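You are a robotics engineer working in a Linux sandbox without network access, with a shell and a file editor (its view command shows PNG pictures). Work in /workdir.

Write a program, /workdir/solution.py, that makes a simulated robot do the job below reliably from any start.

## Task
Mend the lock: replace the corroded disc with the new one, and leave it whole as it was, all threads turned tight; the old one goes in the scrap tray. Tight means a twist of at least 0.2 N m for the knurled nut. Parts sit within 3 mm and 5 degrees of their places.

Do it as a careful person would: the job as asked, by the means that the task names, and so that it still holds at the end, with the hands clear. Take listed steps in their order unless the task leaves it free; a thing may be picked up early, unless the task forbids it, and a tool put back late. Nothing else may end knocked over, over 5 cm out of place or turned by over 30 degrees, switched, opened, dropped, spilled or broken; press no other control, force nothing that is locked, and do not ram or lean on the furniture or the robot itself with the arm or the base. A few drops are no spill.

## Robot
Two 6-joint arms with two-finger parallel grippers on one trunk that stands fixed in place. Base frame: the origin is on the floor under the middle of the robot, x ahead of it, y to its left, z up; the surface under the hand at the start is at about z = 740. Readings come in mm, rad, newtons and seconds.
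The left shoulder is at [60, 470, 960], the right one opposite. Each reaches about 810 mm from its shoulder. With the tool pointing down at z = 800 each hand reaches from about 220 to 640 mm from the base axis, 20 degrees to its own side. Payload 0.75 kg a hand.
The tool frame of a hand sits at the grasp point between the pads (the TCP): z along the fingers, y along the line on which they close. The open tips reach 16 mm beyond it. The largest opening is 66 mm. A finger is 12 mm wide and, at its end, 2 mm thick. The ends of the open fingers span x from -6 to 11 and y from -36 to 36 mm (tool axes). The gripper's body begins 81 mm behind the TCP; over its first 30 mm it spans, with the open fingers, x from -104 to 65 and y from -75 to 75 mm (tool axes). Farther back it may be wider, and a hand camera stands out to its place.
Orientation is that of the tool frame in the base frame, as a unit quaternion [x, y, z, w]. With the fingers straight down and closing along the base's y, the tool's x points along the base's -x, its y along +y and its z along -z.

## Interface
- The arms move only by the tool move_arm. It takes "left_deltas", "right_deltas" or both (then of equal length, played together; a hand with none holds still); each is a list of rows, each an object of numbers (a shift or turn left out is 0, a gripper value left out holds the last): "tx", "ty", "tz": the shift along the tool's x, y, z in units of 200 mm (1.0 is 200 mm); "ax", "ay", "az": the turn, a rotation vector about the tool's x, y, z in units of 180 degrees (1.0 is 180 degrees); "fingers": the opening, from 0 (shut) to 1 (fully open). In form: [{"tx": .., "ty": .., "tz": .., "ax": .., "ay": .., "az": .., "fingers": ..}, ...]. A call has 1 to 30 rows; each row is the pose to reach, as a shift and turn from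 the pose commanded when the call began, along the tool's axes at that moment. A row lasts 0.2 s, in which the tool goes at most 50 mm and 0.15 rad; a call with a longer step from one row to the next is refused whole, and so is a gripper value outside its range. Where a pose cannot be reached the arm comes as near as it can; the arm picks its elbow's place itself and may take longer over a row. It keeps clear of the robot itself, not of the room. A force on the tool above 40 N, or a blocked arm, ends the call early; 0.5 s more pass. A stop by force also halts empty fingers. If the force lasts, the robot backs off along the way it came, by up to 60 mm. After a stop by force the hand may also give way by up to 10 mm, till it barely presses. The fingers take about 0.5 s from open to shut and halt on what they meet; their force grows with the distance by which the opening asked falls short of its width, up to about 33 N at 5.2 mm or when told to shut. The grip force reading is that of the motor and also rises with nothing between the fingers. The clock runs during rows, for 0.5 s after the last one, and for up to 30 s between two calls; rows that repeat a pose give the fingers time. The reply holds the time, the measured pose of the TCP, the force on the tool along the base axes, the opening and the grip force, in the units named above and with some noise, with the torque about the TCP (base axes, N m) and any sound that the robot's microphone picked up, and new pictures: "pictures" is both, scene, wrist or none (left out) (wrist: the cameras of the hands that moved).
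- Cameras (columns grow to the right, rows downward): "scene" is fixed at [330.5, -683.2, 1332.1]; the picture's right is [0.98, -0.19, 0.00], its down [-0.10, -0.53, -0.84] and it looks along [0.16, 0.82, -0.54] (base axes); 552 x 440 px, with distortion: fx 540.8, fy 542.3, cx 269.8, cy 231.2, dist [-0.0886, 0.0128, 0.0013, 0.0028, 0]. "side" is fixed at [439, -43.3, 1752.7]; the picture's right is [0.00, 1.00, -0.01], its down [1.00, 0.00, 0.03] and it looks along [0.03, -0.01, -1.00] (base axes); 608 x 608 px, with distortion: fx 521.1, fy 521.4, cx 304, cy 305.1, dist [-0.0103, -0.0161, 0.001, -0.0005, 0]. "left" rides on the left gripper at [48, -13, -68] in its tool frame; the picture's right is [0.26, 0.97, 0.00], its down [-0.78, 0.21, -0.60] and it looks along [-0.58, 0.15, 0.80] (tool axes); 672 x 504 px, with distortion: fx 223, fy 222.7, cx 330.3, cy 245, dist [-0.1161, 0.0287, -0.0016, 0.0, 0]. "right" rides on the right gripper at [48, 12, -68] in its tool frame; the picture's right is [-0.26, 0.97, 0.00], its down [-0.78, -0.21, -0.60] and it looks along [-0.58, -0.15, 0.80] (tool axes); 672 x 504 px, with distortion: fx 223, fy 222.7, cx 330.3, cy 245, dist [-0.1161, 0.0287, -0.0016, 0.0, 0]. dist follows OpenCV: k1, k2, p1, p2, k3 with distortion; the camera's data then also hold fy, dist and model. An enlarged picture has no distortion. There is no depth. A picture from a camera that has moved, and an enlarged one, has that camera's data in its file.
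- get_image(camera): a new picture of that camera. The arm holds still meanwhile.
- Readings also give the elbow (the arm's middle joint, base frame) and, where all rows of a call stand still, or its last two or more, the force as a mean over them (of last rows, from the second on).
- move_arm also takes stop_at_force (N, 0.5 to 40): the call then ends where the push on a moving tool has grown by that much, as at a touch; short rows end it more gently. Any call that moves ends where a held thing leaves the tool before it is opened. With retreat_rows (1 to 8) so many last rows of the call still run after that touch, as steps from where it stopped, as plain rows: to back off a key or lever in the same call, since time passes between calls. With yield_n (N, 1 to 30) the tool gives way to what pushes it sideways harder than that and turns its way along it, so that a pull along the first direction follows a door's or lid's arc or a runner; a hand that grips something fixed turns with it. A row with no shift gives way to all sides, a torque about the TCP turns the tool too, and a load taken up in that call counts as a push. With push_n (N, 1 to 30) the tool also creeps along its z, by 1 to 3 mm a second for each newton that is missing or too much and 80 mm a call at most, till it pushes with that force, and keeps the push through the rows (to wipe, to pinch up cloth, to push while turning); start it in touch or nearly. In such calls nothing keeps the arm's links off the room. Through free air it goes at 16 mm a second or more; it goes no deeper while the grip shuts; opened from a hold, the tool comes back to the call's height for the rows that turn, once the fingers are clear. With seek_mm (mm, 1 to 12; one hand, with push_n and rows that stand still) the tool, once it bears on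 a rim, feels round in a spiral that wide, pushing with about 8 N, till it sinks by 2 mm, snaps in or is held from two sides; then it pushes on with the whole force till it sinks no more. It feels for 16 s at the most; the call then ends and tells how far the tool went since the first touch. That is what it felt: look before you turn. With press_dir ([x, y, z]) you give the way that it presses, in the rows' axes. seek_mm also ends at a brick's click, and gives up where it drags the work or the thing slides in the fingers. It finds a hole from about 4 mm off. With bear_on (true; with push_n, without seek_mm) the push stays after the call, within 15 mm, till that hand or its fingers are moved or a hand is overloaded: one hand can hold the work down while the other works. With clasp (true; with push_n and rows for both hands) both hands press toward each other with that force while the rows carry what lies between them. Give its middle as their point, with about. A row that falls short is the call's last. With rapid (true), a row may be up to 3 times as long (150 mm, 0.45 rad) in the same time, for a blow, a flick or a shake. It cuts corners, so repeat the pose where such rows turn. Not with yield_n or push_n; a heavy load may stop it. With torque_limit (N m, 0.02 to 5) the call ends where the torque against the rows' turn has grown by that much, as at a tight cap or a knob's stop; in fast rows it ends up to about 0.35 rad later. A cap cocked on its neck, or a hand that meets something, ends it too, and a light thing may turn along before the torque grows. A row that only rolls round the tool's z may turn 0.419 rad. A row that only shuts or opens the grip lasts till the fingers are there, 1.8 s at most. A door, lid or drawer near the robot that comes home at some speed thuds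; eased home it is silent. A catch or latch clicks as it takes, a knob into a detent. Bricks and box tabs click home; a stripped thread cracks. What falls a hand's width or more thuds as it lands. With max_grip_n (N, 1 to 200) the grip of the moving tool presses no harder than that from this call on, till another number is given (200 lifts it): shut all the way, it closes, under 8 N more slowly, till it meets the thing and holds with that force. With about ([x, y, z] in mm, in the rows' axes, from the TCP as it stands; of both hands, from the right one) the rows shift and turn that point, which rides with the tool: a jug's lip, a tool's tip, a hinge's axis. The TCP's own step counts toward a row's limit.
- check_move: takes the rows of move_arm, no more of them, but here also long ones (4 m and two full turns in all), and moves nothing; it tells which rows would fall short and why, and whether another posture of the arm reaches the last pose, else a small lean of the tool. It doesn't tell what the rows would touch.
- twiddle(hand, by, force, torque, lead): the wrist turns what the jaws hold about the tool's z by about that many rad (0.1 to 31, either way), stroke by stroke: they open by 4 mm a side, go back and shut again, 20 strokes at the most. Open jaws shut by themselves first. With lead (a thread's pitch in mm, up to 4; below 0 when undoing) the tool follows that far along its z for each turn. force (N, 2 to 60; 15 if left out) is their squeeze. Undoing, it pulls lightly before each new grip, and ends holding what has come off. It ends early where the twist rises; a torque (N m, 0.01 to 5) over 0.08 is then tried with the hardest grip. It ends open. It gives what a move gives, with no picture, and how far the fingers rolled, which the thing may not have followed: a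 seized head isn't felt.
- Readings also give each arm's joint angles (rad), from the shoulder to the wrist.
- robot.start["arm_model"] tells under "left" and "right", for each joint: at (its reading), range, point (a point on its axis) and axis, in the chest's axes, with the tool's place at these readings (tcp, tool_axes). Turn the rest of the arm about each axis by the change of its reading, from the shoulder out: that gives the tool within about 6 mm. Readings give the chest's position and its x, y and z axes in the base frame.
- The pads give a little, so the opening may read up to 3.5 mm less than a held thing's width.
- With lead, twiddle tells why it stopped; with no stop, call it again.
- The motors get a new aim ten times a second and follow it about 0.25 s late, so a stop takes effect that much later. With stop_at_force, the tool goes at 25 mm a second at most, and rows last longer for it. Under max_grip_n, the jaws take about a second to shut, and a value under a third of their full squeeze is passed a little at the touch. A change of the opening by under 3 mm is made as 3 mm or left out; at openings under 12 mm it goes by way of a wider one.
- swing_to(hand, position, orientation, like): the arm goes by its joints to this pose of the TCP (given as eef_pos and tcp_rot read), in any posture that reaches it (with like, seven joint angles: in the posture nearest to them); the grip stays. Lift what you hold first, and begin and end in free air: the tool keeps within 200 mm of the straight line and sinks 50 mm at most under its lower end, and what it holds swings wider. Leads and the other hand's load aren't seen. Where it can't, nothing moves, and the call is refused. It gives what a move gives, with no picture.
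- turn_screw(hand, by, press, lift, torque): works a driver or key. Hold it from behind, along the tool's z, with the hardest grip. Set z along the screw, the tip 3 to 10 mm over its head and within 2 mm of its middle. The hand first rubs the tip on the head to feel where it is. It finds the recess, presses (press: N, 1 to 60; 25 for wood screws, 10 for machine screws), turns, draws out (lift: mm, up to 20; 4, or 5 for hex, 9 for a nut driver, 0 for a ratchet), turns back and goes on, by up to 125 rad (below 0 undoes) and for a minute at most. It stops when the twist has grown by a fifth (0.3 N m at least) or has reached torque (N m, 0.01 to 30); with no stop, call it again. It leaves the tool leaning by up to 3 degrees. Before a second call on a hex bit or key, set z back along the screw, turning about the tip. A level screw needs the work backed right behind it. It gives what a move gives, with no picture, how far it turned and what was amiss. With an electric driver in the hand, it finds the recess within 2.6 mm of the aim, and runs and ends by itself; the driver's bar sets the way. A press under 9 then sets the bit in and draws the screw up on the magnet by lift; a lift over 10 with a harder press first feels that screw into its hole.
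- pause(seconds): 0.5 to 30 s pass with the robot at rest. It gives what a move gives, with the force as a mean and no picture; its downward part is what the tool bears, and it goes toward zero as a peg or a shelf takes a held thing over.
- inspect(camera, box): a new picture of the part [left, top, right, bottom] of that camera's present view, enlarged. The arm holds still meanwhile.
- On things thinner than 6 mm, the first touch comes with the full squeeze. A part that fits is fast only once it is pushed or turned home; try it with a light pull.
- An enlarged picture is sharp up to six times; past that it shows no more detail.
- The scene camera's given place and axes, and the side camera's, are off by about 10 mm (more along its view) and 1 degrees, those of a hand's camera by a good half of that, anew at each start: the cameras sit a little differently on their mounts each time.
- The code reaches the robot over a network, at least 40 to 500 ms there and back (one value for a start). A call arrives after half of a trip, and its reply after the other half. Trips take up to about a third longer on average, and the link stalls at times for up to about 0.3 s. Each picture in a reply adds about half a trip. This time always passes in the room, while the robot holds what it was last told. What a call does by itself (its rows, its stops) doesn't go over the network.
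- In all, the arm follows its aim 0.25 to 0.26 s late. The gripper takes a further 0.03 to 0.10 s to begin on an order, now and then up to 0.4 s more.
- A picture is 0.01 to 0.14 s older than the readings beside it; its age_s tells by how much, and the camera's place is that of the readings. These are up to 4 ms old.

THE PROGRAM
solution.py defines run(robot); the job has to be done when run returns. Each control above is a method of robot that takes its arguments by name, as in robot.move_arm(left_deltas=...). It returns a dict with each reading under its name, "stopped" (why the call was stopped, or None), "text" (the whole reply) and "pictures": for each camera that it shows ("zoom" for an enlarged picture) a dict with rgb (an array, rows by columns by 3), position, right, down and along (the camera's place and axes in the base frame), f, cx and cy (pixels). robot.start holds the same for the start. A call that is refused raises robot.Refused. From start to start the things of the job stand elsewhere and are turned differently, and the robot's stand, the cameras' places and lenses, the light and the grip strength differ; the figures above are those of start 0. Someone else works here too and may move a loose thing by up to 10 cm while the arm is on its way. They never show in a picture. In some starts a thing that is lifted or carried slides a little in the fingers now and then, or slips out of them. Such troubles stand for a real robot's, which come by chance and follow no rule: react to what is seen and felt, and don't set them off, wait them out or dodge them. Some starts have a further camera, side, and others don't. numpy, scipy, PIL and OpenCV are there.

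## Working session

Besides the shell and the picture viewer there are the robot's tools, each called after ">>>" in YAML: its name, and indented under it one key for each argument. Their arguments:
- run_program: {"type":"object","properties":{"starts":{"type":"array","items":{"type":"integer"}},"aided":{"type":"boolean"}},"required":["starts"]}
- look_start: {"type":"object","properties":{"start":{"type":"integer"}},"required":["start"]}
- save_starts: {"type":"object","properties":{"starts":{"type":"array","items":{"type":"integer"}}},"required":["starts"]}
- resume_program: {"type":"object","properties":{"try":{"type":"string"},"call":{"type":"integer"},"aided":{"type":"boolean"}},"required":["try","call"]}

Start 0 reads:
time: 0.0
left_eef_pos: [319.3, 153.7, 1039.3]
left_tcp_rot: [0.0, 1.0, 0.005, -0.004]
left_force: [0.1, 0.3, -0.1]
left_torque: [0.0, -0.02, 0.02]
left_grip_width: 65.9
left_grip_force: 0.0
left_joint angles: [0.883, 0.178, 0.0, 1.412, 0.0, 1.566, 0.883]
left_elbow: [130.8, 384.1, 1244.9]
right_eef_pos: [338.8, -102.6, 1042.8]
right_tcp_rot: [0.0, 1.0, -0.006, -0.004]
right_force: [0.3, -0.6, -0.9]
right_torque: [-0.01, 0.02, -0.01]
right_grip_width: 65.9
right_grip_force: 0.0
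right_joint angles: [0.922, 0.375, 0.0, 1.112, 0.0, 1.669, 0.92]
right_elbow: [160.0, -337.9, 1216.9]
chest position: [-0.1, -0.1, 960.0]
chest axes: [[1.0, 0.0, 0.0], [0.0, 1.0, 0.0], [0.0, 0.0, 1.0]]
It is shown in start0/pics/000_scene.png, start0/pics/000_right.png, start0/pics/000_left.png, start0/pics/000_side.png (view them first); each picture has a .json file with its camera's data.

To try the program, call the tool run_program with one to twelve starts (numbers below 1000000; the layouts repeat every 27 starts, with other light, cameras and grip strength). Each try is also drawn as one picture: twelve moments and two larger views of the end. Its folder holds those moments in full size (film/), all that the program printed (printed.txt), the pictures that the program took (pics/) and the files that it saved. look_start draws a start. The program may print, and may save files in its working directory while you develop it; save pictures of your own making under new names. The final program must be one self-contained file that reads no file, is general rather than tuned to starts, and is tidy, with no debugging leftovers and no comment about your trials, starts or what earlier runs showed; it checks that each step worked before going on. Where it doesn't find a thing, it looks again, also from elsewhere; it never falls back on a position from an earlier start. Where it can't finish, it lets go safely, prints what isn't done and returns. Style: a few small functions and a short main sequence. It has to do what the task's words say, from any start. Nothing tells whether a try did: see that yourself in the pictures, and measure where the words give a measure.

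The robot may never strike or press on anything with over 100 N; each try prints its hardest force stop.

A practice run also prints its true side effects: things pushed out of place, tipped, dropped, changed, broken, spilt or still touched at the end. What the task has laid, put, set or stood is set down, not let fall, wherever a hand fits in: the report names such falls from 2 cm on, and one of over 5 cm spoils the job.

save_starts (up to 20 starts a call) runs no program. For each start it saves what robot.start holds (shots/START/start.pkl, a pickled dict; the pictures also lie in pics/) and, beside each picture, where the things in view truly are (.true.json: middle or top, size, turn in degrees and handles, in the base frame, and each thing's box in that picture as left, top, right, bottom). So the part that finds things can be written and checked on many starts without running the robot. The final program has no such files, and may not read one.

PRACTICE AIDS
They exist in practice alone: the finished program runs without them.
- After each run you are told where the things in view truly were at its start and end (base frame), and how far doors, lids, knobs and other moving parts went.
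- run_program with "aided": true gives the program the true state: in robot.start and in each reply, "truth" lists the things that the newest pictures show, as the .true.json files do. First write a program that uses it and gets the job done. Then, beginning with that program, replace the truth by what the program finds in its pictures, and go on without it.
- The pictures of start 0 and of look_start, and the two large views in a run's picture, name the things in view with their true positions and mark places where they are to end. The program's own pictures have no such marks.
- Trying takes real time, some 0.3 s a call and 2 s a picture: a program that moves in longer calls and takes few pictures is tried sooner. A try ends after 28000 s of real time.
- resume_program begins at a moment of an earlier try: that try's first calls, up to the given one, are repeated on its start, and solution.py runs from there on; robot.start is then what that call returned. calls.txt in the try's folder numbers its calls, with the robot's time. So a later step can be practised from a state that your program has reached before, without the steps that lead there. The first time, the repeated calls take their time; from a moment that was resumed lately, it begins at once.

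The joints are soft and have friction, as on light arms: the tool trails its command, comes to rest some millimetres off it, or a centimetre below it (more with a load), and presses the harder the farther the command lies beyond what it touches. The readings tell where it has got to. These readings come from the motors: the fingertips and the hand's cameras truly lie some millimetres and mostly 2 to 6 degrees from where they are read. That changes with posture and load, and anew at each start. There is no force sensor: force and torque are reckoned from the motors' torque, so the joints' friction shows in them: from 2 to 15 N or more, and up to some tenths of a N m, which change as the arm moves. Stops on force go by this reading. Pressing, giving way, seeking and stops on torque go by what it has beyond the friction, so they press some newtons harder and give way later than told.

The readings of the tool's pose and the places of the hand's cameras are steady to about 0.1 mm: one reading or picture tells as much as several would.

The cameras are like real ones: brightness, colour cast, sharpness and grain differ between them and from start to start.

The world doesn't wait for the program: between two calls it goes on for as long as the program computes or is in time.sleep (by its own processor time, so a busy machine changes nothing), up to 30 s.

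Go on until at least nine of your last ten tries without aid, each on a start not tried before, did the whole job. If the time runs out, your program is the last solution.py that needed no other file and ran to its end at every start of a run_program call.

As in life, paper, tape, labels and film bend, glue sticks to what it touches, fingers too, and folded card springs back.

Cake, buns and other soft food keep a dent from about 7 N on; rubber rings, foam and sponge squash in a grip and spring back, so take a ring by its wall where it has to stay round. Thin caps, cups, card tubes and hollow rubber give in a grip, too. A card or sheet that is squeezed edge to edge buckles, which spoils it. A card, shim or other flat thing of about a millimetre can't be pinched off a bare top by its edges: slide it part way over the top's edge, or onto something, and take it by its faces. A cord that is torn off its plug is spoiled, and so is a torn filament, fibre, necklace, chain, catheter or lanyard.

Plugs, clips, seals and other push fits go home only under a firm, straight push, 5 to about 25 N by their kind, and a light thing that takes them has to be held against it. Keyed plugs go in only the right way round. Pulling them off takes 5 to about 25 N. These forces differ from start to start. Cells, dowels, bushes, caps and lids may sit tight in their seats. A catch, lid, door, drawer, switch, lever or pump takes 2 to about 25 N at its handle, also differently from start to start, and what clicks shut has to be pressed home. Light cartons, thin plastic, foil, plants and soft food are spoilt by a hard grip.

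```bash
cd /workdir; ls -laR . | head -50; cat start0/pics/*.json; nproc; python3 -c "import numpy, scipy, cv2, PIL; print(numpy.__version__, scipy.__version__, cv2.__version__, PIL.__version__)"; python3 --version
```

```text
.:
total 16
drwxr-xr-x  4 agent agent 4096 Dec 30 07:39 .
drwxr-xr-x 22 root  root  4096 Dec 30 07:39 ..
drwxr-xr-x  2 agent agent 4096 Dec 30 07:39 pics
drwxr-xr-x  3 agent agent 4096 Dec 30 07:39 start0

./pics:
total 8
drwxr-xr-x 2 agent agent 4096 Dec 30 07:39 .
drwxr-xr-x 4 agent agent 4096 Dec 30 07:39 ..

./start0:
total 12
drwxr-xr-x 3 agent agent 4096 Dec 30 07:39 .
drwxr-xr-x 4 agent agent 4096 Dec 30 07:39 ..
drwxr-xr-x 2 agent agent 4096 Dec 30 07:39 pics

./start0/pics:
total 1724
drwxr-xr-x 2 agent agent   4096 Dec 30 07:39 .
drwxr-xr-x 3 agent agent   4096 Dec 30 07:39 ..
-rw-r--r-- 1 agent agent    272 Jan  1  1970 000_left.json
-rw-r--r-- 1 agent agent 460739 Jan  1  1970 000_left.png
-rw-r--r-- 1 agent agent    274 Jan  1  1970 000_right.json
-rw-r--r-- 1 agent agent 475864 Jan  1  1970 000_right.png
-rw-r--r-- 1 agent agent    275 Jan  1  1970 000_scene.json
-rw-r--r-- 1 agent agent 297750 Jan  1  1970 000_scene.png
-rw-r--r-- 1 agent agent    270 Jan  1  1970 000_side.json
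-rw-r--r-- 1 agent agent 495902 Jan  1  1970 000_side.png
{"position": [271.9, 139.8, 1107.5], "right": [-0.2559, 0.9666, 0.0131], "down": [0.7813, 0.1988, 0.5917], "along": [0.5693, 0.1616, -0.8061], "f": 223.0, "cx": 330.3, "cy": 245.0, "fy": 222.7, "dist": [-0.1161, 0.0287, -0.0016, 0.0, 0], "model": "radial", "age_s": 0.033}{"position": [291.6, -88.1, 1110.4], "right": [0.2556, 0.9667, -0.0123], "down": [0.7816, -0.1992, 0.5912], "along": [0.5691, -0.1607, -0.8065], "f": 223.0, "cx": 330.3, "cy": 245.0, "fy": 222.7, "dist": [-0.1161, 0.0287, -0.0016, 0.0, 0], "model": "radial", "age_s": 0.053}{"position": [330.5, -683.2, 1332.1], "right": [0.9814, -0.1922, 0.0], "down": [-0.1042, -0.5321, -0.8403], "along": [0.1615, 0.8246, -0.5422], "f": 540.8, "cx": 269.8, "cy": 231.2, "fy": 542.3, "dist": [-0.0886, 0.0128, 0.0013, 0.0028, 0], "model": "radial", "age_s": 0.089}{"position": [439.0, -43.3, 1752.7], "right": [0.0, 1.0, -0.0066], "down": [0.9996, 0.0002, 0.0295], "along": [0.0295, -0.0066, -0.9995], "f": 521.1, "cx": 304.0, "cy": 305.1, "fy": 521.4, "dist": [-0.0103, -0.0161, 0.001, -0.0005, 0], "model": "radial", "age_s": 0.107}2
2.3.5 1.16.1 4.12.0 12.3.0
Python 3.13.15
```

View /workdir/start0/pics/000_scene.png

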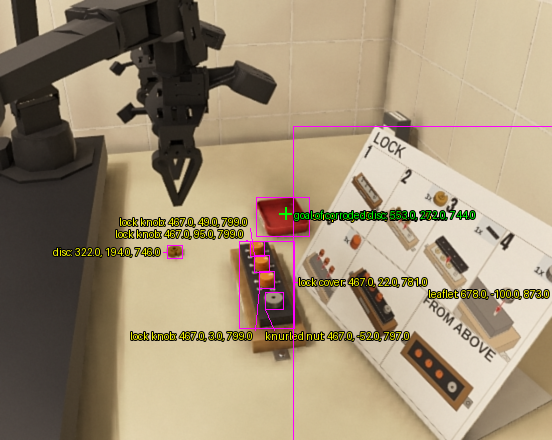

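View /workdir/start0/pics/000_side.png

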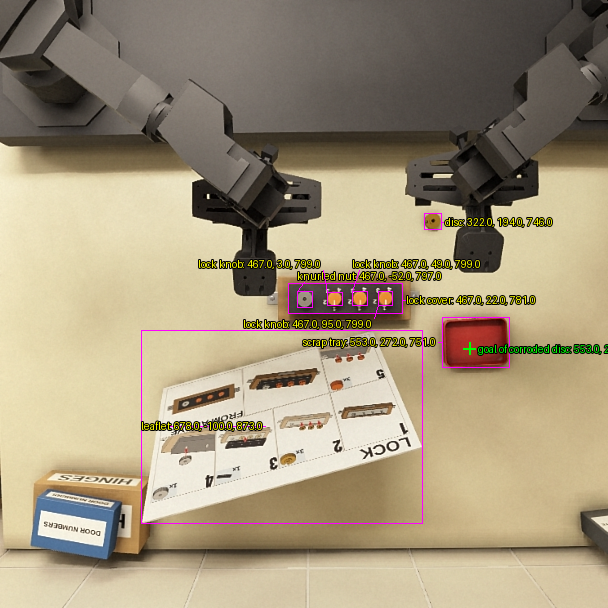

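View /workdir/start0/pics/000_left.png

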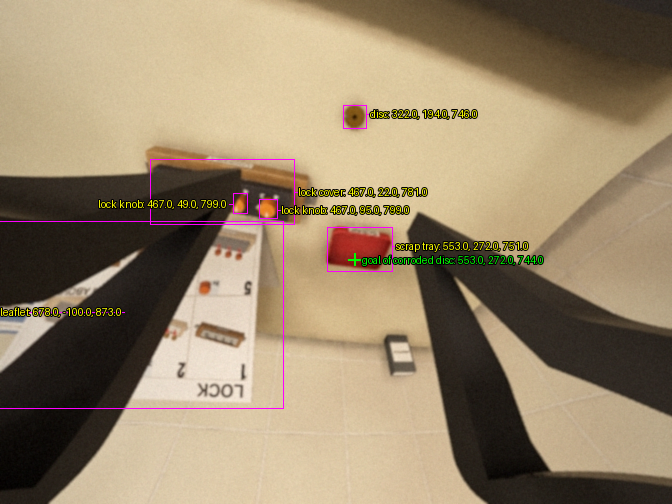

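View /workdir/start0/pics/000_right.png

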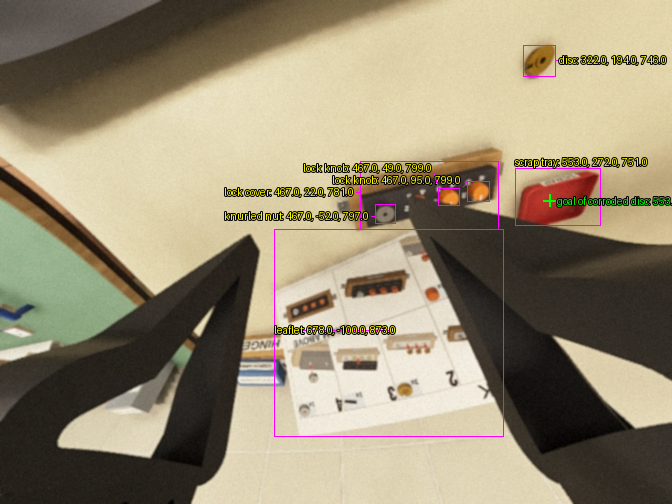

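>>> save_starts:
  starts: [0,1,2,3,4,5,6,7,8,9,10,11,12,13,14,15,16,17,18,19]

```text
shots/0: start.pkl, pics/000_scene.true.json, pics/000_right.true.json, pics/000_left.true.json, pics/000_side.true.json
shots/1: start.pkl, pics/000_scene.true.json, pics/000_right.true.json, pics/000_left.true.json, pics/000_side.true.json
shots/2: start.pkl, pics/000_scene.true.json, pics/000_right.true.json, pics/000_left.true.json, pics/000_side.true.json
shots/3: start.pkl, pics/000_scene.true.json, pics/000_right.true.json, pics/000_left.true.json, pics/000_side.true.json
shots/4: start.pkl, pics/000_scene.true.json, pics/000_right.true.json, pics/000_left.true.json, pics/000_side.true.json
shots/5: start.pkl, pics/000_scene.true.json, pics/000_right.true.json, pics/000_left.true.json, pics/000_side.true.json
shots/6: start.pkl, pics/000_scene.true.json, pics/000_right.true.json, pics/000_left.true.json, pics/000_side.true.json
shots/7: start.pkl, pics/000_scene.true.json, pics/000_right.true.json, pics/000_left.true.json, pics/000_side.true.json
shots/8: start.pkl, pics/000_scene.true.json, pics/000_right.true.json, pics/000_left.true.json, pics/000_side.true.json
shots/9: start.pkl, pics/000_scene.true.json, pics/000_right.true.json, pics/000_left.true.json, pics/000_side.true.json
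shots/10: start.pkl, pics/000_scene.true.json, pics/000_right.true.json, pics/000_left.true.json, pics/000_side.true.json
shots/11: start.pkl, pics/000_scene.true.json, pics/000_right.true.json, pics/000_left.true.json, pics/000_side.true.json
shots/12: start.pkl, pics/000_scene.true.json, pics/000_right.true.json, pics/000_left.true.json, pics/000_side.true.json
shots/13: start.pkl, pics/000_scene.true.json, pics/000_right.true.json, pics/000_left.true.json, pics/000_side.true.json
shots/14: start.pkl, pics/000_scene.true.json, pics/000_right.true.json, pics/000_left.true.json, pics/000_side.true.json
shots/15: start.pkl, pics/000_scene.true.json, pics/000_right.true.json, pics/000_left.true.json, pics/000_side.true.json
shots/16: start.pkl, pics/000_scene.true.json, pics/000_right.true.json, pics/000_left.true.json, pics/000_side.true.json
shots/17: start.pkl, pics/000_scene.true.json, pics/000_right.true.json, pics/000_left.true.json, pics/000_side.true.json
shots/18: start.pkl, pics/000_scene.true.json, pics/000_right.true.json, pics/000_left.true.json, pics/000_side.true.json
shots/19: start.pkl, pics/000_scene.true.json, pics/000_right.true.json, pics/000_left.true.json, pics/000_side.true.json
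```

>>> save_starts:
  starts: [20,21,22,23,24,25,26]

```text
shots/20: start.pkl, pics/000_scene.true.json, pics/000_right.true.json, pics/000_left.true.json, pics/000_side.true.json
shots/21: start.pkl, pics/000_scene.true.json, pics/000_right.true.json, pics/000_left.true.json, pics/000_side.true.json
shots/22: start.pkl, pics/000_scene.true.json, pics/000_right.true.json, pics/000_left.true.json, pics/000_side.true.json
shots/23: start.pkl, pics/000_scene.true.json, pics/000_right.true.json, pics/000_left.true.json, pics/000_side.true.json
shots/24: start.pkl, pics/000_scene.true.json, pics/000_right.true.json, pics/000_left.true.json, pics/000_side.true.json
shots/25: start.pkl, pics/000_scene.true.json, pics/000_right.true.json, pics/000_left.true.json, pics/000_side.true.json
shots/26: start.pkl, pics/000_scene.true.json, pics/000_right.true.json, pics/000_left.true.json, pics/000_side.true.json
```

```bash
cd /workdir; ls shots/0 shots/0/pics; cat shots/0/pics/000_side.true.json; echo; python3 -c "
import pickle
d=pickle.load(open('shots/0/start.pkl','rb'))
for k,v in d.items():
    if k=='pictures':
        for c,p in v.items(): print(c,{a:(b.shape if hasattr(b,'shape') else b) for a,b in p.items()})
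    else: print(k,repr(v))
"
```

```text
shots/0:
pics
start.pkl

shots/0/pics:
000_left.json
000_left.png
000_left.true.json
000_right.json
000_right.png
000_right.true.json
000_scene.json
000_scene.png
000_scene.true.json
000_side.json
000_side.png
000_side.true.json
{"time_s": 0.0, "things": [{"name": "disc", "centre": [322.0, 194.0, 746.0], "size": [30.0, 30.0, 12.0], "yaw": -169.0, "tilt": 0, "foot_top_z": [740.0, 751.0], "box": [424, 213, 441, 229]}, {"name": "lock cover", "centre": [467.0, 22.0, 781.0], "size": [208.0, 54.0, 18.0], "yaw": -90.0, "tilt": 0, "foot_top_z": [772.0, 790.0], "box": [288, 283, 402, 313]}, {"name": "knurled nut", "centre": [467.0, -52.0, 797.0], "size": [28.0, 28.0, 14.0], "yaw": -90.0, "tilt": 0, "foot_top_z": [790.0, 804.0], "box": [297, 291, 312, 307]}, {"name": "lock knob", "centre": [467.0, 95.0, 799.0], "size": [25.0, 25.0, 17.0], "yaw": -90.0, "tilt": 0, "foot_top_z": [791.0, 808.0], "box": [378, 291, 392, 305]}, {"name": "lock knob", "centre": [467.0, 49.0, 799.0], "size": [25.0, 25.0, 17.0], "yaw": -90.0, "tilt": 0, "foot_top_z": [791.0, 808.0], "box": [352, 291, 367, 305]}, {"name": "lock knob", "centre": [467.0, 3.0, 799.0], "size": [25.0, 25.0, 17.0], "yaw": -90.0, "tilt": 0, "foot_top_z": [791.0, 808.0], "box": [327, 292, 342, 305]}, {"name": "scrap", "top": [553.0, 272.0, 744.0], "size": [114.0, 84.0], "yaw": -88.0}, {"name": "scrap tray", "centre": [553.0, 272.0, 751.0], "size": [120.0, 90.0, 22.0], "yaw": -88.0, "tilt": 0, "foot_top_z": [740.0, 762.0], "box": [442, 317, 509, 367]}, {"name": "leaflet", "centre": [678.0, -100.0, 873.0], "size": [420.0, 193.0, 265.0], "yaw": -75.0, "tilt": 0, "foot_top_z": [740.0, 1005.0], "box": [141, 330, 422, 523]}]}
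stopped None
text 'time: 0.0\nleft_eef_pos: [319.3, 153.7, 1039.3]\nleft_tcp_rot: [0.0, 1.0, 0.005, -0.004]\nleft_force: [0.1, 0.3, -0.1]\nleft_torque: [0.0, -0.02, 0.02]\nleft_grip_width: 65.9\nleft_grip_force: 0.0\nleft_joint angles: [0.883, 0.178, 0.0, 1.412, 0.0, 1.566, 0.883]\nleft_elbow: [130.8, 384.1, 1244.9]\nright_eef_pos: [338.8, -102.6, 1042.8]\nright_tcp_rot: [0.0, 1.0, -0.006, -0.004]\nright_force: [0.3, -0.6, -0.9]\nright_torque: [-0.01, 0.02, -0.01]\nright_grip_width: 65.9\nright_grip_force: 0.0\nright_joint angles: [0.922, 0.375, 0.0, 1.112, 0.0, 1.669, 0.92]\nright_elbow: [160.0, -337.9, 1216.9]\nchest position: [-0.1, -0.1, 960.0]\nchest axes: [[1.0, 0.0, 0.0], [0.0, 1.0, 0.0], [0.0, 0.0, 1.0]]'
time 0.0
left_eef_pos [319.3, 153.7, 1039.3]
left_tcp_rot [0.0, 1.0, 0.005, -0.004]
left_force [0.1, 0.3, -0.1]
left_torque [0.0, -0.02, 0.02]
left_grip_width 65.9
left_grip_force 0.0
left_joint angles [0.883, 0.178, 0.0, 1.412, 0.0, 1.566, 0.883]
left_elbow [130.8, 384.1, 1244.9]
right_eef_pos [338.8, -102.6, 1042.8]
right_tcp_rot [0.0, 1.0, -0.006, -0.004]
right_force [0.3, -0.6, -0.9]
right_torque [-0.01, 0.02, -0.01]
right_grip_width 65.9
right_grip_force 0.0
right_joint angles [0.922, 0.375, 0.0, 1.112, 0.0, 1.669, 0.92]
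right_elbow [160.0, -337.9, 1216.9]
chest position [-0.1, -0.1, 960.0]
chest axes [[1.0, 0.0, 0.0], [0.0, 1.0, 0.0], [0.0, 0.0, 1.0]]
scene {'position': (3,), 'right': (3,), 'down': (3,), 'along': (3,), 'f': 540.8, 'cx': 269.8, 'cy': 231.2, 'fy': 542.3, 'dist': (5,), 'model': 'radial', 'age_s': 0.089, 'rgb': (440, 552, 3)}
right {'position': (3,), 'right': (3,), 'down': (3,), 'along': (3,), 'f': 223.0, 'cx': 330.3, 'cy': 245.0, 'fy': 222.7, 'dist': (5,), 'model': 'radial', 'age_s': 0.053, 'rgb': (504, 672, 3)}
left {'position': (3,), 'right': (3,), 'down': (3,), 'along': (3,), 'f': 223.0, 'cx': 330.3, 'cy': 245.0, 'fy': 222.7, 'dist': (5,), 'model': 'radial', 'age_s': 0.033, 'rgb': (504, 672, 3)}
side {'position': (3,), 'right': (3,), 'down': (3,), 'along': (3,), 'f': 521.1, 'cx': 304.0, 'cy': 305.1, 'fy': 521.4, 'dist': (5,), 'model': 'radial', 'age_s': 0.107, 'rgb': (608, 608, 3)}
arm_model {'left': {'at': [0.88401, 0.17767, 0.00017, 1.41215, 0.0007, 1.56504, 0.88296], 'range': [[-3.05433, 3.05433], [-1.81514, 1.22173], [0.0, 0.0], [0.03491, 3.10669], [-3.05433, 3.05433], [-1.8326, 2.19911], [-3.05433, 3.05433]], 'point': [[60.0, 470.0, -48.1], [60.0, 470.0, 0.0], [60.0, 470.0, 0.0], [130.8, 383.7, 284.8], [257.6, 229.1, 281.0], [321.0, 151.7, 279.1], [320.0, 152.8, 174.3]], 'axis': [[0.0, 0.0, -1.0], [0.7733, 0.6341, 0.0], [0.0, 0.0, 0.0], [0.7733, 0.6341, 0.0], [-0.6339, 0.7731, 0.019], [0.7733, 0.6341, -0.0007], [0.0089, -0.0097, 0.9999]], 'slides': [False, False, False, False, False, False, False], 'tcp': [319.3, 153.7, 79.3], 'tool_axes': [[-1.0, 0.0003, 0.0081], [0.0003, 1.0, 0.0097], [-0.0081, 0.0097, -0.9999]]}, 'right': {'at': [0.92171, 0.37455, 0.0, 1.1123, 0.00035, 1.66923, 0.92066], 'range': [[-3.05433, 3.05433], [-1.81514, 1.22173], [0.0, 0.0], [0.03491, 3.10669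], [-3.05433, 3.05433], [-1.8326, 2.19911], [-3.05433, 3.05433]], 'point': [[60.0, -470.0, -48.0], [60.0, -470.0, 0.0], [60.0, -470.0, 0.0], [159.8, -338.4, 257.4], [280.3, -179.6, 274.2], [340.5, -100.3, 282.6], [339.6, -101.5, 177.8]], 'axis': [[0.0, 0.0, 1.0], [-0.7966, 0.6044, 0.0], [0.0, 0.0, 0.0], [-0.7966, 0.6044, 0.0], [0.6023, 0.7938, 0.0838], [-0.7967, 0.6044, 0.0003], [-0.009, -0.0114, -0.9999]], 'slides': [False, False, False, False, False, False, False], 'tcp': [338.8, -102.5, 82.8], 'tool_axes': [[-1.0, -0.0003, 0.0082], [-0.0003, 0.9999, -0.0114], [-0.0082, -0.0114, -0.9999]]}}
```

```bash
cd /workdir; cat > list_starts.py <<'E'
import json,pickle,glob
for s in range(27):
    d=pickle.load(open(f'shots/{s}/start.pkl','rb'))
    things={}
    for c in ['side','scene','left','right']:
        try: t=json.load(open(f'shots/{s}/pics/000_{c}.true.json'))['things']
        except Exception as e: continue
        for x in t:
            key=(x['name'],tuple(x.get('centre',x.get('top'))))
            things[key]=x
    print(s,list(d['pictures']),d['left_eef_pos'],d['right_eef_pos'],d['chest position'], d['pictures']['scene']['position'])
    for k,x in sorted(things.items()):
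        if x['name'] in('scrap',): continue
        print('    ',x['name'],k[1],x['size'],x['yaw'],x.get('foot_top_z'))
E
python3 list_starts.py
```

```text
0 ['scene', 'right', 'left', 'side'] [319.3, 153.7, 1039.3] [338.8, -102.6, 1042.8] [-0.1, -0.1, 960.0] [ 330.5 -683.2 1332.1]
     disc (322.0, 194.0, 746.0) [30.0, 30.0, 12.0] -169.0 [740.0, 751.0]
     knurled nut (467.0, -52.0, 797.0) [28.0, 28.0, 14.0] -90.0 [790.0, 804.0]
     leaflet (678.0, -100.0, 873.0) [420.0, 193.0, 265.0] -75.0 [740.0, 1005.0]
     lock cover (467.0, 22.0, 781.0) [208.0, 54.0, 18.0] -90.0 [772.0, 790.0]
     lock knob (467.0, 3.0, 799.0) [25.0, 25.0, 17.0] -90.0 [791.0, 808.0]
     lock knob (467.0, 49.0, 799.0) [25.0, 25.0, 17.0] -90.0 [791.0, 808.0]
     lock knob (467.0, 95.0, 799.0) [25.0, 25.0, 17.0] -90.0 [791.0, 808.0]
     scrap tray (553.0, 272.0, 751.0) [120.0, 90.0, 22.0] -88.0 [740.0, 762.0]
1 ['scene', 'right', 'left', 'side'] [434.8, 332.3, 1008.2] [345.4, -78.0, 1002.7] [0.1, 0.0, 960.0] [ 572.  -338.6 1532.4]
     disc (277.0, -110.0, 746.0) [30.0, 30.0, 12.0] -108.0 [740.0, 751.0]
     knurled nut (467.0, -2.0, 797.0) [28.0, 28.0, 14.0] -90.0 [790.0, 804.0]
     leaflet (746.0, 110.0, 873.0) [420.0, 193.0, 265.0] -87.0 [740.0, 1005.0]
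     lock cover (467.0, 72.0, 781.0) [208.0, 54.0, 18.0] -90.0 [772.0, 790.0]
     lock knob (467.0, 53.0, 799.0) [25.0, 25.0, 17.0] -90.0 [791.0, 808.0]
     lock knob (467.0, 98.0, 799.0) [25.0, 25.0, 17.0] -90.0 [791.0, 808.0]
     lock knob (467.0, 144.0, 799.0) [25.0, 25.0, 17.0] -90.0 [791.0, 808.0]
     scrap tray (411.0, 363.0, 751.0) [120.0, 90.0, 22.0] -109.0 [740.0, 762.0]
2 ['scene', 'right', 'left', 'side'] [348.7, 231.0, 998.8] [346.1, -69.7, 973.1] [-0.2, 0.0, 960.0] [ 577.4  528.  1569.7]
     disc (517.0, -255.0, 746.0) [30.0, 30.0, 12.0] 178.0 [740.0, 751.0]
     knurled nut (467.0, -51.0, 797.0) [28.0, 28.0, 14.0] -90.0 [790.0, 804.0]
     leaflet (719.0, 52.0, 873.0) [420.0, 193.0, 265.0] -108.0 [740.0, 1005.0]
     lock cover (467.0, 23.0, 781.0) [208.0, 54.0, 18.0] -90.0 [772.0, 790.0]
     lock knob (467.0, 3.0, 799.0) [25.0, 25.0, 17.0] -90.0 [791.0, 808.0]
     lock knob (467.0, 49.0, 799.0) [25.0, 25.0, 17.0] -90.0 [791.0, 808.0]
     lock knob (467.0, 95.0, 799.0) [25.0, 25.0, 17.0] -90.0 [791.0, 808.0]
     scrap tray (387.0, 233.0, 751.0) [120.0, 90.0, 22.0] -61.0 [740.0, 762.0]
3 ['scene', 'right', 'left', 'side'] [395.1, 267.7, 1011.7] [348.1, -62.1, 973.6] [-0.1, -0.1, 960.0] [ 166.  -565.9 1347.9]
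     disc (401.0, -229.0, 746.0) [30.0, 30.0, 12.0] 157.0 [740.0, 751.0]
     knurled nut (467.0, -52.0, 797.0) [28.0, 28.0, 14.0] -90.0 [790.0, 804.0]
     leaflet (780.0, -88.0, 873.0) [420.0, 193.0, 265.0] -99.0 [740.0, 1005.0]
     lock cover (467.0, 22.0, 781.0) [208.0, 54.0, 18.0] -90.0 [772.0, 790.0]
     lock knob (467.0, 3.0, 799.0) [25.0, 25.0, 17.0] -90.0 [791.0, 808.0]
     lock knob (467.0, 49.0, 799.0) [25.0, 25.0, 17.0] -90.0 [791.0, 808.0]
     lock knob (467.0, 95.0, 799.0) [25.0, 25.0, 17.0] -90.0 [791.0, 808.0]
     scrap tray (512.0, 274.0, 751.0) [120.0, 90.0, 22.0] -52.0 [740.0, 762.0]
4 ['scene', 'right', 'left', 'side'] [342.2, 240.9, 1060.9] [343.5, -85.5, 1018.8] [0.1, -0.2, 960.0] [ 523.9 -580.3 1359.6]
     disc (294.0, -137.0, 746.0) [30.0, 30.0, 12.0] -87.0 [740.0, 751.0]
     knurled nut (467.0, -52.0, 797.0) [28.0, 28.0, 14.0] -90.0 [790.0, 804.0]
     lock cover (467.0, 22.0, 781.0) [208.0, 54.0, 18.0] -90.0 [772.0, 790.0]
     lock knob (467.0, 3.0, 799.0) [25.0, 25.0, 17.0] -90.0 [791.0, 808.0]
     lock knob (467.0, 49.0, 799.0) [25.0, 25.0, 17.0] -90.0 [791.0, 808.0]
     lock knob (467.0, 95.0, 799.0) [25.0, 25.0, 17.0] -90.0 [791.0, 808.0]
     scrap tray (474.0, 341.0, 751.0) [120.0, 90.0, 22.0] -120.0 [740.0, 762.0]
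5 ['scene', 'right', 'left', 'side'] [435.8, 322.2, 1004.9] [332.4, -120.7, 1010.8] [0.2, 0.1, 960.1] [ 749.5 -258.3 1559.2]
     disc (553.0, 17.0, 746.0) [30.0, 30.0, 12.0] -146.0 [740.0, 751.0]
     knurled nut (467.0, -52.0, 797.0) [28.0, 28.0, 14.0] -90.0 [790.0, 804.0]
     lock cover (467.0, 22.0, 781.0) [208.0, 54.0, 18.0] -90.0 [772.0, 790.0]
     lock knob (467.0, 3.0, 799.0) [25.0, 25.0, 17.0] -90.0 [791.0, 808.0]
     lock knob (467.0, 49.0, 799.0) [25.0, 25.0, 17.0] -90.0 [791.0, 808.0]
     lock knob (467.0, 95.0, 799.0) [25.0, 25.0, 17.0] -90.0 [791.0, 808.0]
     scrap tray (411.0, 283.0, 751.0) [120.0, 90.0, 22.0] -126.0 [740.0, 762.0]
6 ['scene', 'right', 'left', 'side'] [445.0, 380.7, 1064.5] [348.6, -56.8, 973.7] [0.0, 0.1, 960.0] [ 524.7 -397.5 1609.1]
     disc (329.0, -19.0, 746.0) [30.0, 30.0, 12.0] -92.0 [740.0, 751.0]
     knurled nut (467.0, -2.0, 797.0) [28.0, 28.0, 14.0] -90.0 [790.0, 804.0]
     lock cover (467.0, 72.0, 781.0) [208.0, 54.0, 18.0] -90.0 [772.0, 790.0]
     lock knob (467.0, 53.0, 799.0) [25.0, 25.0, 17.0] -90.0 [791.0, 808.0]
     lock knob (467.0, 98.0, 799.0) [25.0, 25.0, 17.0] -90.0 [791.0, 808.0]
     lock knob (467.0, 144.0, 799.0) [25.0, 25.0, 17.0] -90.0 [791.0, 808.0]
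     scrap tray (413.0, 360.0, 751.0) [120.0, 90.0, 22.0] -115.0 [740.0, 762.0]
7 ['scene', 'right', 'left', 'side'] [368.6, 198.2, 1011.0] [343.7, -81.0, 974.7] [-0.0, -0.1, 960.0] [ 776.1  551.1 1426. ]
     disc (458.0, -182.0, 746.0) [30.0, 30.0, 12.0] -117.0 [740.0, 751.0]
     knurled nut (467.0, -52.0, 797.0) [28.0, 28.0, 14.0] -90.0 [790.0, 804.0]
     leaflet (750.0, 49.0, 873.0) [420.0, 193.0, 265.0] -94.0 [740.0, 1005.0]
     lock cover (467.0, 22.0, 781.0) [208.0, 54.0, 18.0] -90.0 [772.0, 790.0]
     lock knob (467.0, 3.0, 799.0) [25.0, 25.0, 17.0] -90.0 [791.0, 808.0]
     lock knob (467.0, 49.0, 799.0) [25.0, 25.0, 17.0] -90.0 [791.0, 808.0]
     lock knob (467.0, 95.0, 799.0) [25.0, 25.0, 17.0] -90.0 [791.0, 808.0]
     scrap tray (440.0, 276.0, 751.0) [120.0, 90.0, 22.0] -55.0 [740.0, 762.0]
8 ['scene', 'right', 'left', 'side'] [358.4, 215.9, 1052.2] [343.9, -81.3, 973.9] [0.0, -0.0, 960.0] [ 595.8 -369.9 1546. ]
     disc (559.0, 113.0, 746.0) [30.0, 30.0, 12.0] -176.0 [740.0, 751.0]
     knurled nut (467.0, -52.0, 797.0) [28.0, 28.0, 14.0] -90.0 [790.0, 804.0]
     leaflet (738.0, 45.0, 873.0) [420.0, 193.0, 265.0] -86.0 [740.0, 1005.0]
     lock cover (467.0, 22.0, 781.0) [208.0, 54.0, 18.0] -90.0 [772.0, 790.0]
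     lock knob (467.0, 3.0, 799.0) [25.0, 25.0, 17.0] -90.0 [791.0, 808.0]
     lock knob (467.0, 49.0, 799.0) [25.0, 25.0, 17.0] -90.0 [791.0, 808.0]
     lock knob (467.0, 95.0, 799.0) [25.0, 25.0, 17.0] -90.0 [791.0, 808.0]
     scrap tray (385.0, 306.0, 751.0) [120.0, 90.0, 22.0] -76.0 [740.0, 762.0]
9 ['scene', 'right', 'left', 'side'] [366.8, 201.4, 1033.6] [347.2, -68.7, 1030.8] [-0.0, -0.0, 959.9] [ 744.8 -472.8 1304.3]
     disc (267.0, -39.0, 746.0) [30.0, 30.0, 12.0] 79.0 [740.0, 751.0]
     knurled nut (467.0, -52.0, 797.0) [28.0, 28.0, 14.0] -90.0 [790.0, 804.0]
     leaflet (692.0, 148.0, 873.0) [420.0, 193.0, 265.0] -108.0 [740.0, 1005.0]
     lock cover (467.0, 22.0, 781.0) [208.0, 54.0, 18.0] -90.0 [772.0, 790.0]
     lock knob (467.0, 3.0, 799.0) [25.0, 25.0, 17.0] -90.0 [791.0, 808.0]
     lock knob (467.0, 49.0, 799.0) [25.0, 25.0, 17.0] -90.0 [791.0, 808.0]
     lock knob (467.0, 95.0, 799.0) [25.0, 25.0, 17.0] -90.0 [791.0, 808.0]
     scrap tray (448.0, 292.0, 751.0) [120.0, 90.0, 22.0] -89.0 [740.0, 762.0]
10 ['scene', 'right', 'left', 'side'] [427.5, 301.2, 1003.0] [347.6, -66.2, 1002.2] [0.0, 0.1, 960.1] [ 797.9 -411.1 1372.8]
     disc (296.0, 94.0, 746.0) [30.0, 30.0, 12.0] -15.0 [740.0, 751.0]
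     knurled nut (467.0, -52.0, 797.0) [28.0, 28.0, 14.0] -90.0 [790.0, 804.0]
     leaflet (806.0, 123.0, 873.0) [420.0, 193.0, 265.0] -95.0 [740.0, 1005.0]
     lock cover (467.0, 22.0, 781.0) [208.0, 54.0, 18.0] -90.0 [772.0, 790.0]
     lock knob (467.0, 3.0, 799.0) [25.0, 25.0, 17.0] -90.0 [791.0, 808.0]
     lock knob (467.0, 49.0, 799.0) [25.0, 25.0, 17.0] -90.0 [791.0, 808.0]
     lock knob (467.0, 95.0, 799.0) [25.0, 25.0, 17.0] -90.0 [791.0, 808.0]
     scrap tray (429.0, 310.0, 751.0) [120.0, 90.0, 22.0] -58.0 [740.0, 762.0]
11 ['scene', 'right', 'left', 'side'] [342.3, 241.0, 1063.4] [276.1, -89.4, 1055.7] [0.1, 0.2, 960.0] [-337.6 -566.  1536.9]
     disc (421.0, -192.0, 746.0) [30.0, 30.0, 12.0] -147.0 [740.0, 751.0]
     knurled nut (467.0, -51.0, 797.0) [28.0, 28.0, 14.0] -90.0 [790.0, 804.0]
     leaflet (699.0, 139.0, 873.0) [420.0, 193.0, 265.0] -106.0 [740.0, 1005.0]
     lock cover (467.0, 23.0, 781.0) [208.0, 54.0, 18.0] -90.0 [772.0, 790.0]
     lock knob (467.0, 3.0, 799.0) [25.0, 25.0, 17.0] -90.0 [791.0, 808.0]
     lock knob (467.0, 49.0, 799.0) [25.0, 25.0, 17.0] -90.0 [791.0, 808.0]
     lock knob (467.0, 95.0, 799.0) [25.0, 25.0, 17.0] -90.0 [791.0, 808.0]
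     scrap tray (427.0, 288.0, 751.0) [120.0, 90.0, 22.0] -104.0 [740.0, 762.0]
12 ['scene', 'right', 'left', 'side'] [316.3, 159.0, 1062.5] [346.6, -71.3, 973.6] [0.1, -0.0, 960.0] [ 186.8 -614.7 1347.9]
     disc (564.0, -82.0, 746.0) [30.0, 30.0, 12.0] 159.0 [740.0, 751.0]
     knurled nut (467.0, -52.0, 797.0) [28.0, 28.0, 14.0] -90.0 [790.0, 804.0]
     lock cover (467.0, 22.0, 781.0) [208.0, 54.0, 18.0] -90.0 [772.0, 790.0]
     lock knob (467.0, 3.0, 799.0) [25.0, 25.0, 17.0] -90.0 [791.0, 808.0]
     lock knob (467.0, 49.0, 799.0) [25.0, 25.0, 17.0] -90.0 [791.0, 808.0]
     lock knob (467.0, 95.0, 799.0) [25.0, 25.0, 17.0] -90.0 [791.0, 808.0]
     scrap tray (374.0, 270.0, 751.0) [120.0, 90.0, 22.0] -74.0 [740.0, 762.0]
13 ['scene', 'right', 'left', 'side'] [433.3, 296.9, 1030.8] [274.9, -92.8, 1059.1] [-0.1, 0.1, 960.0] [ 462.7 -627.8 1343.6]
     disc (289.0, -123.0, 746.0) [30.0, 30.0, 12.0] 163.0 [740.0, 751.0]
     knurled nut (467.0, -51.0, 797.0) [28.0, 28.0, 14.0] -90.0 [790.0, 804.0]
     lock cover (467.0, 23.0, 781.0) [208.0, 54.0, 18.0] -90.0 [772.0, 790.0]
     lock knob (467.0, 3.0, 799.0) [25.0, 25.0, 17.0] -90.0 [791.0, 808.0]
     lock knob (467.0, 49.0, 799.0) [25.0, 25.0, 17.0] -90.0 [791.0, 808.0]
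     lock knob (467.0, 95.0, 799.0) [25.0, 25.0, 17.0] -90.0 [791.0, 808.0]
     scrap tray (508.0, 336.0, 751.0) [120.0, 90.0, 22.0] -91.0 [740.0, 762.0]
14 ['scene', 'right', 'left', 'side'] [353.8, 223.6, 1048.3] [284.2, -54.7, 1059.7] [-0.3, 0.0, 960.0] [ 379.2 -806.8 1591.2]
     disc (422.0, -163.0, 746.0) [30.0, 30.0, 12.0] 141.0 [740.0, 751.0]
     knurled nut (467.0, -51.0, 797.0) [28.0, 28.0, 14.0] -90.0 [790.0, 804.0]
     lock cover (467.0, 23.0, 781.0) [208.0, 54.0, 18.0] -90.0 [772.0, 790.0]
     lock knob (467.0, 3.0, 799.0) [25.0, 25.0, 17.0] -90.0 [791.0, 808.0]
     lock knob (467.0, 49.0, 799.0) [25.0, 25.0, 17.0] -90.0 [791.0, 808.0]
     lock knob (467.0, 95.0, 799.0) [25.0, 25.0, 17.0] -90.0 [791.0, 808.0]
     scrap tray (532.0, 272.0, 751.0) [120.0, 90.0, 22.0] -114.0 [740.0, 762.0]
15 ['scene', 'right', 'left', 'side'] [422.5, 238.5, 1000.3] [331.0, -125.7, 1014.5] [0.0, 0.3, 960.0] [ 234.6 -853.9 1595.5]
     disc (545.0, -141.0, 746.0) [30.0, 30.0, 12.0] 14.0 [740.0, 751.0]
     knurled nut (467.0, -52.0, 797.0) [28.0, 28.0, 14.0] -90.0 [790.0, 804.0]
     leaflet (733.0, -3.0, 873.0) [420.0, 193.0, 265.0] -74.0 [740.0, 1005.0]
     lock cover (467.0, 22.0, 781.0) [208.0, 54.0, 18.0] -90.0 [772.0, 790.0]
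     lock knob (467.0, 3.0, 799.0) [25.0, 25.0, 17.0] -90.0 [791.0, 808.0]
     lock knob (467.0, 49.0, 799.0) [25.0, 25.0, 17.0] -90.0 [791.0, 808.0]
     lock knob (467.0, 95.0, 799.0) [25.0, 25.0, 17.0] -90.0 [791.0, 808.0]
     scrap tray (440.0, 270.0, 751.0) [120.0, 90.0, 22.0] -52.0 [740.0, 762.0]
16 ['scene', 'right', 'left', 'side'] [397.4, 295.1, 1053.8] [273.9, -96.5, 1079.1] [-0.1, 0.1, 959.9] [ 649.8 -481.1 1457.9]
     disc (557.0, 17.0, 746.0) [30.0, 30.0, 12.0] -46.0 [740.0, 751.0]
     knurled nut (467.0, -52.0, 797.0) [28.0, 28.0, 14.0] -90.0 [790.0, 804.0]
     lock cover (467.0, 22.0, 781.0) [208.0, 54.0, 18.0] -90.0 [772.0, 790.0]
     lock knob (467.0, 3.0, 799.0) [25.0, 25.0, 17.0] -90.0 [791.0, 808.0]
     lock knob (467.0, 49.0, 799.0) [25.0, 25.0, 17.0] -90.0 [791.0, 808.0]
     lock knob (467.0, 95.0, 799.0) [25.0, 25.0, 17.0] -90.0 [791.0, 808.0]
     scrap tray (410.0, 278.0, 751.0) [120.0, 90.0, 22.0] -85.0 [740.0, 762.0]
17 ['scene', 'right', 'left', 'side'] [318.3, 155.5, 1052.6] [338.2, -104.3, 1040.4] [-0.2, 0.0, 960.2] [-330.2 -423.7 1686.9]
     disc (463.0, -232.0, 746.0) [30.0, 30.0, 12.0] -166.0 [740.0, 751.0]
     knurled nut (467.0, -51.0, 797.0) [28.0, 28.0, 14.0] -90.0 [790.0, 804.0]
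     lock cover (467.0, 23.0, 781.0) [208.0, 54.0, 18.0] -90.0 [772.0, 790.0]
     lock knob (467.0, 3.0, 799.0) [25.0, 25.0, 17.0] -90.0 [791.0, 808.0]
     lock knob (467.0, 49.0, 799.0) [25.0, 25.0, 17.0] -90.0 [791.0, 808.0]
     lock knob (467.0, 95.0, 799.0) [25.0, 25.0, 17.0] -90.0 [791.0, 808.0]
     scrap tray (425.0, 271.0, 751.0) [120.0, 90.0, 22.0] -116.0 [740.0, 762.0]
18 ['scene', 'right', 'left', 'side'] [314.6, 163.4, 1063.6] [348.3, -62.8, 998.3] [0.1, 0.2, 959.9] [ 201.1 -528.5 1332.2]
     disc (514.0, -132.0, 746.0) [30.0, 30.0, 12.0] -151.0 [740.0, 751.0]
     knurled nut (467.0, -52.0, 797.0) [28.0, 28.0, 14.0] -90.0 [790.0, 804.0]
     leaflet (712.0, 63.0, 873.0) [420.0, 193.0, 265.0] -83.0 [740.0, 1005.0]
     lock cover (467.0, 22.0, 781.0) [208.0, 54.0, 18.0] -90.0 [772.0, 790.0]
     lock knob (467.0, 3.0, 799.0) [25.0, 25.0, 17.0] -90.0 [791.0, 808.0]
     lock knob (467.0, 49.0, 799.0) [25.0, 25.0, 17.0] -90.0 [791.0, 808.0]
     lock knob (467.0, 95.0, 799.0) [25.0, 25.0, 17.0] -90.0 [791.0, 808.0]
     scrap tray (422.0, 298.0, 751.0) [120.0, 90.0, 22.0] -89.0 [740.0, 762.0]
19 ['scene', 'right', 'left', 'side'] [384.2, 270.3, 1025.7] [274.3, -94.2, 1056.9] [-0.1, 0.0, 959.9] [  93.  -746.9 1753.9]
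     disc (615.0, -213.0, 746.0) [30.0, 30.0, 12.0] 58.0 [740.0, 751.0]
     knurled nut (467.0, -51.0, 797.0) [28.0, 28.0, 14.0] -90.0 [790.0, 804.0]
     leaflet (731.0, 135.0, 873.0) [420.0, 193.0, 265.0] -87.0 [740.0, 1005.0]
     lock cover (467.0, 23.0, 781.0) [208.0, 54.0, 18.0] -90.0 [772.0, 790.0]
     lock knob (467.0, 3.0, 799.0) [25.0, 25.0, 17.0] -90.0 [791.0, 808.0]
     lock knob (467.0, 49.0, 799.0) [25.0, 25.0, 17.0] -90.0 [791.0, 808.0]
     lock knob (467.0, 95.0, 799.0) [25.0, 25.0, 17.0] -90.0 [791.0, 808.0]
     scrap tray (437.0, 287.0, 751.0) [120.0, 90.0, 22.0] -96.0 [740.0, 762.0]
20 ['scene', 'right', 'left', 'side'] [359.2, 213.8, 1024.1] [282.2, -65.4, 1044.7] [0.1, 0.1, 960.0] [ 158.8 -483.2 1325.7]
     disc (544.0, -136.0, 746.0) [30.0, 30.0, 12.0] 34.0 [740.0, 751.0]
     knurled nut (467.0, -52.0, 797.0) [28.0, 28.0, 14.0] -90.0 [790.0, 804.0]
     lock cover (467.0, 22.0, 781.0) [208.0, 54.0, 18.0] -90.0 [772.0, 790.0]
     lock knob (467.0, 3.0, 799.0) [25.0, 25.0, 17.0] -90.0 [791.0, 808.0]
     lock knob (467.0, 49.0, 799.0) [25.0, 25.0, 17.0] -90.0 [791.0, 808.0]
     lock knob (467.0, 95.0, 799.0) [25.0, 25.0, 17.0] -90.0 [791.0, 808.0]
     scrap tray (491.0, 315.0, 751.0) [120.0, 90.0, 22.0] -91.0 [740.0, 762.0]
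21 ['scene', 'right', 'left', 'side'] [443.5, 287.5, 998.4] [341.5, -92.0, 998.0] [0.0, -0.3, 960.0] [ -53.9  457.6 1444.2]
     disc (517.0, -165.0, 746.0) [30.0, 30.0, 12.0] 51.0 [740.0, 751.0]
     knurled nut (467.0, -52.0, 797.0) [28.0, 28.0, 14.0] -90.0 [790.0, 804.0]
     leaflet (706.0, -97.0, 873.0) [420.0, 193.0, 265.0] -75.0 [740.0, 1005.0]
     lock cover (467.0, 22.0, 781.0) [208.0, 54.0, 18.0] -90.0 [772.0, 790.0]
     lock knob (467.0, 3.0, 799.0) [25.0, 25.0, 17.0] -90.0 [791.0, 808.0]
     lock knob (467.0, 49.0, 799.0) [25.0, 25.0, 17.0] -90.0 [791.0, 808.0]
     lock knob (467.0, 95.0, 799.0) [25.0, 25.0, 17.0] -90.0 [791.0, 808.0]
     scrap tray (454.0, 255.0, 751.0) [120.0, 90.0, 22.0] -89.0 [740.0, 762.0]
22 ['scene', 'right', 'left', 'side'] [309.7, 172.3, 1058.3] [344.0, -82.4, 1017.7] [-0.1, -0.1, 960.0] [ 260.7 -538.5 1520.8]
     disc (249.0, 56.0, 746.0) [30.0, 30.0, 12.0] -113.0 [740.0, 751.0]
     knurled nut (467.0, -52.0, 797.0) [28.0, 28.0, 14.0] -90.0 [790.0, 804.0]
     lock cover (467.0, 22.0, 781.0) [208.0, 54.0, 18.0] -90.0 [772.0, 790.0]
     lock knob (467.0, 3.0, 799.0) [25.0, 25.0, 17.0] -90.0 [791.0, 808.0]
     lock knob (467.0, 49.0, 799.0) [25.0, 25.0, 17.0] -90.0 [791.0, 808.0]
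     lock knob (467.0, 95.0, 799.0) [25.0, 25.0, 17.0] -90.0 [791.0, 808.0]
     scrap tray (434.0, 269.0, 751.0) [120.0, 90.0, 22.0] -104.0 [740.0, 762.0]
23 ['scene', 'right', 'left', 'side'] [357.1, 274.5, 1079.9] [352.0, -31.4, 973.7] [0.1, -0.2, 960.2] [ 418.2 -656.9 1685.6]
     disc (348.0, 11.0, 746.0) [30.0, 30.0, 12.0] -144.0 [740.0, 751.0]
     knurled nut (467.0, -1.0, 797.0) [28.0, 28.0, 14.0] -90.0 [790.0, 804.0]
     lock cover (467.0, 73.0, 781.0) [208.0, 54.0, 18.0] -90.0 [772.0, 790.0]
     lock knob (467.0, 53.0, 799.0) [25.0, 25.0, 17.0] -90.0 [791.0, 808.0]
     lock knob (467.0, 99.0, 799.0) [25.0, 25.0, 17.0] -90.0 [791.0, 808.0]
     lock knob (467.0, 145.0, 799.0) [25.0, 25.0, 17.0] -90.0 [791.0, 808.0]
     scrap tray (443.0, 331.0, 751.0) [120.0, 90.0, 22.0] -96.0 [740.0, 762.0]
24 ['scene', 'right', 'left', 'side'] [304.5, 180.5, 1075.8] [346.4, -71.1, 974.0] [0.0, 0.0, 959.9] [ 472.6 -723.1 1330.1]
     disc (549.0, -296.0, 746.0) [30.0, 30.0, 12.0] 173.0 [740.0, 751.0]
     knurled nut (467.0, -52.0, 797.0) [28.0, 28.0, 14.0] -90.0 [790.0, 804.0]
     leaflet (745.0, 66.0, 873.0) [420.0, 193.0, 265.0] -73.0 [740.0, 1005.0]
     lock cover (467.0, 22.0, 781.0) [208.0, 54.0, 18.0] -90.0 [772.0, 790.0]
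     lock knob (467.0, 3.0, 799.0) [25.0, 25.0, 17.0] -90.0 [791.0, 808.0]
     lock knob (467.0, 49.0, 799.0) [25.0, 25.0, 17.0] -90.0 [791.0, 808.0]
     lock knob (467.0, 95.0, 799.0) [25.0, 25.0, 17.0] -90.0 [791.0, 808.0]
     scrap tray (372.0, 247.0, 751.0) [120.0, 90.0, 22.0] -88.0 [740.0, 762.0]
25 ['scene', 'right', 'left', 'side'] [313.7, 165.1, 1062.5] [347.6, -65.7, 1020.6] [0.1, 0.1, 960.0] [ 201.6 -524.5 1373.5]
     disc (434.0, -165.0, 746.0) [30.0, 30.0, 12.0] -76.0 [740.0, 751.0]
     knurled nut (467.0, -51.0, 797.0) [28.0, 28.0, 14.0] -90.0 [790.0, 804.0]
     lock cover (467.0, 23.0, 781.0) [208.0, 54.0, 18.0] -90.0 [772.0, 790.0]
     lock knob (467.0, 3.0, 799.0) [25.0, 25.0, 17.0] -90.0 [791.0, 808.0]
     lock knob (467.0, 49.0, 799.0) [25.0, 25.0, 17.0] -90.0 [791.0, 808.0]
     lock knob (467.0, 95.0, 799.0) [25.0, 25.0, 17.0] -90.0 [791.0, 808.0]
     scrap tray (445.0, 341.0, 751.0) [120.0, 90.0, 22.0] -53.0 [740.0, 762.0]
26 ['scene', 'right', 'left', 'side'] [453.9, 306.4, 1006.7] [280.7, -72.1, 1049.5] [0.1, 0.0, 959.9] [  -5.   383.2 1516.3]
     disc (394.0, -158.0, 746.0) [30.0, 30.0, 12.0] -168.0 [740.0, 751.0]
     knurled nut (467.0, -52.0, 797.0) [28.0, 28.0, 14.0] -90.0 [790.0, 804.0]
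     leaflet (752.0, 137.0, 873.0) [420.0, 193.0, 265.0] -76.0 [740.0, 1005.0]
     lock cover (467.0, 22.0, 781.0) [208.0, 54.0, 18.0] -90.0 [772.0, 790.0]
     lock knob (467.0, 3.0, 799.0) [25.0, 25.0, 17.0] -90.0 [791.0, 808.0]
     lock knob (467.0, 49.0, 799.0) [25.0, 25.0, 17.0] -90.0 [791.0, 808.0]
     lock knob (467.0, 95.0, 799.0) [25.0, 25.0, 17.0] -90.0 [791.0, 808.0]
     scrap tray (359.0, 263.0, 751.0) [120.0, 90.0, 22.0] -102.0 [740.0, 762.0]
```

```bash
cd /workdir; mkdir -p v; cat > mont.py <<'E'
import sys,pickle,numpy as np,cv2
cam=sys.argv[1]; ss=[int(x) for x in sys.argv[3:]]
ims=[]
for s in ss:
    d=pickle.load(open(f'shots/{s}/start.pkl','rb'))
    im=cv2.resize(d['pictures'][cam]['rgb'],(552,440)).copy()
    cv2.putText(im,str(s),(5,25),0,0.8,(255,0,255),2)
    ims.append(im)
while len(ims)%3: ims.append(np.zeros_like(ims[0]))
M=np.vstack([np.hstack(ims[i:i+3]) for i in range(0,len(ims),3)])
cv2.imwrite(sys.argv[2],M[:,:,::-1])
E
python3 mont.py scene v/m1.png 1 2 3 4 5 6 7 8 9
cat > solution.py <<'E'
import numpy as np
def run(robot):
    r=robot.inspect(camera='scene',box=[290,120,552,440]); print(r['text'])
    r=robot.inspect(camera='side',box=[140,330,430,530])
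    r=robot.inspect(camera='side',box=[260,260,420,340])
    r=robot.inspect(camera='scene',box=[215,230,325,370])
    r=robot.inspect(camera='scene',box=[150,230,200,270])
    r=robot.inspect(camera='scene',box=[330,150,450,270])
    r=robot.inspect(camera='scene',box=[420,180,552,370])
    r=robot.inspect(camera='scene',box=[295,220,420,350])
    print({k:v for k,v in r['pictures']['zoom'].items() if k!='rgb'})
    print(robot.start.get('truth'))
    print([m for m in dir(robot) if not m.startswith('_')])
E
```

```text
(no output)
```

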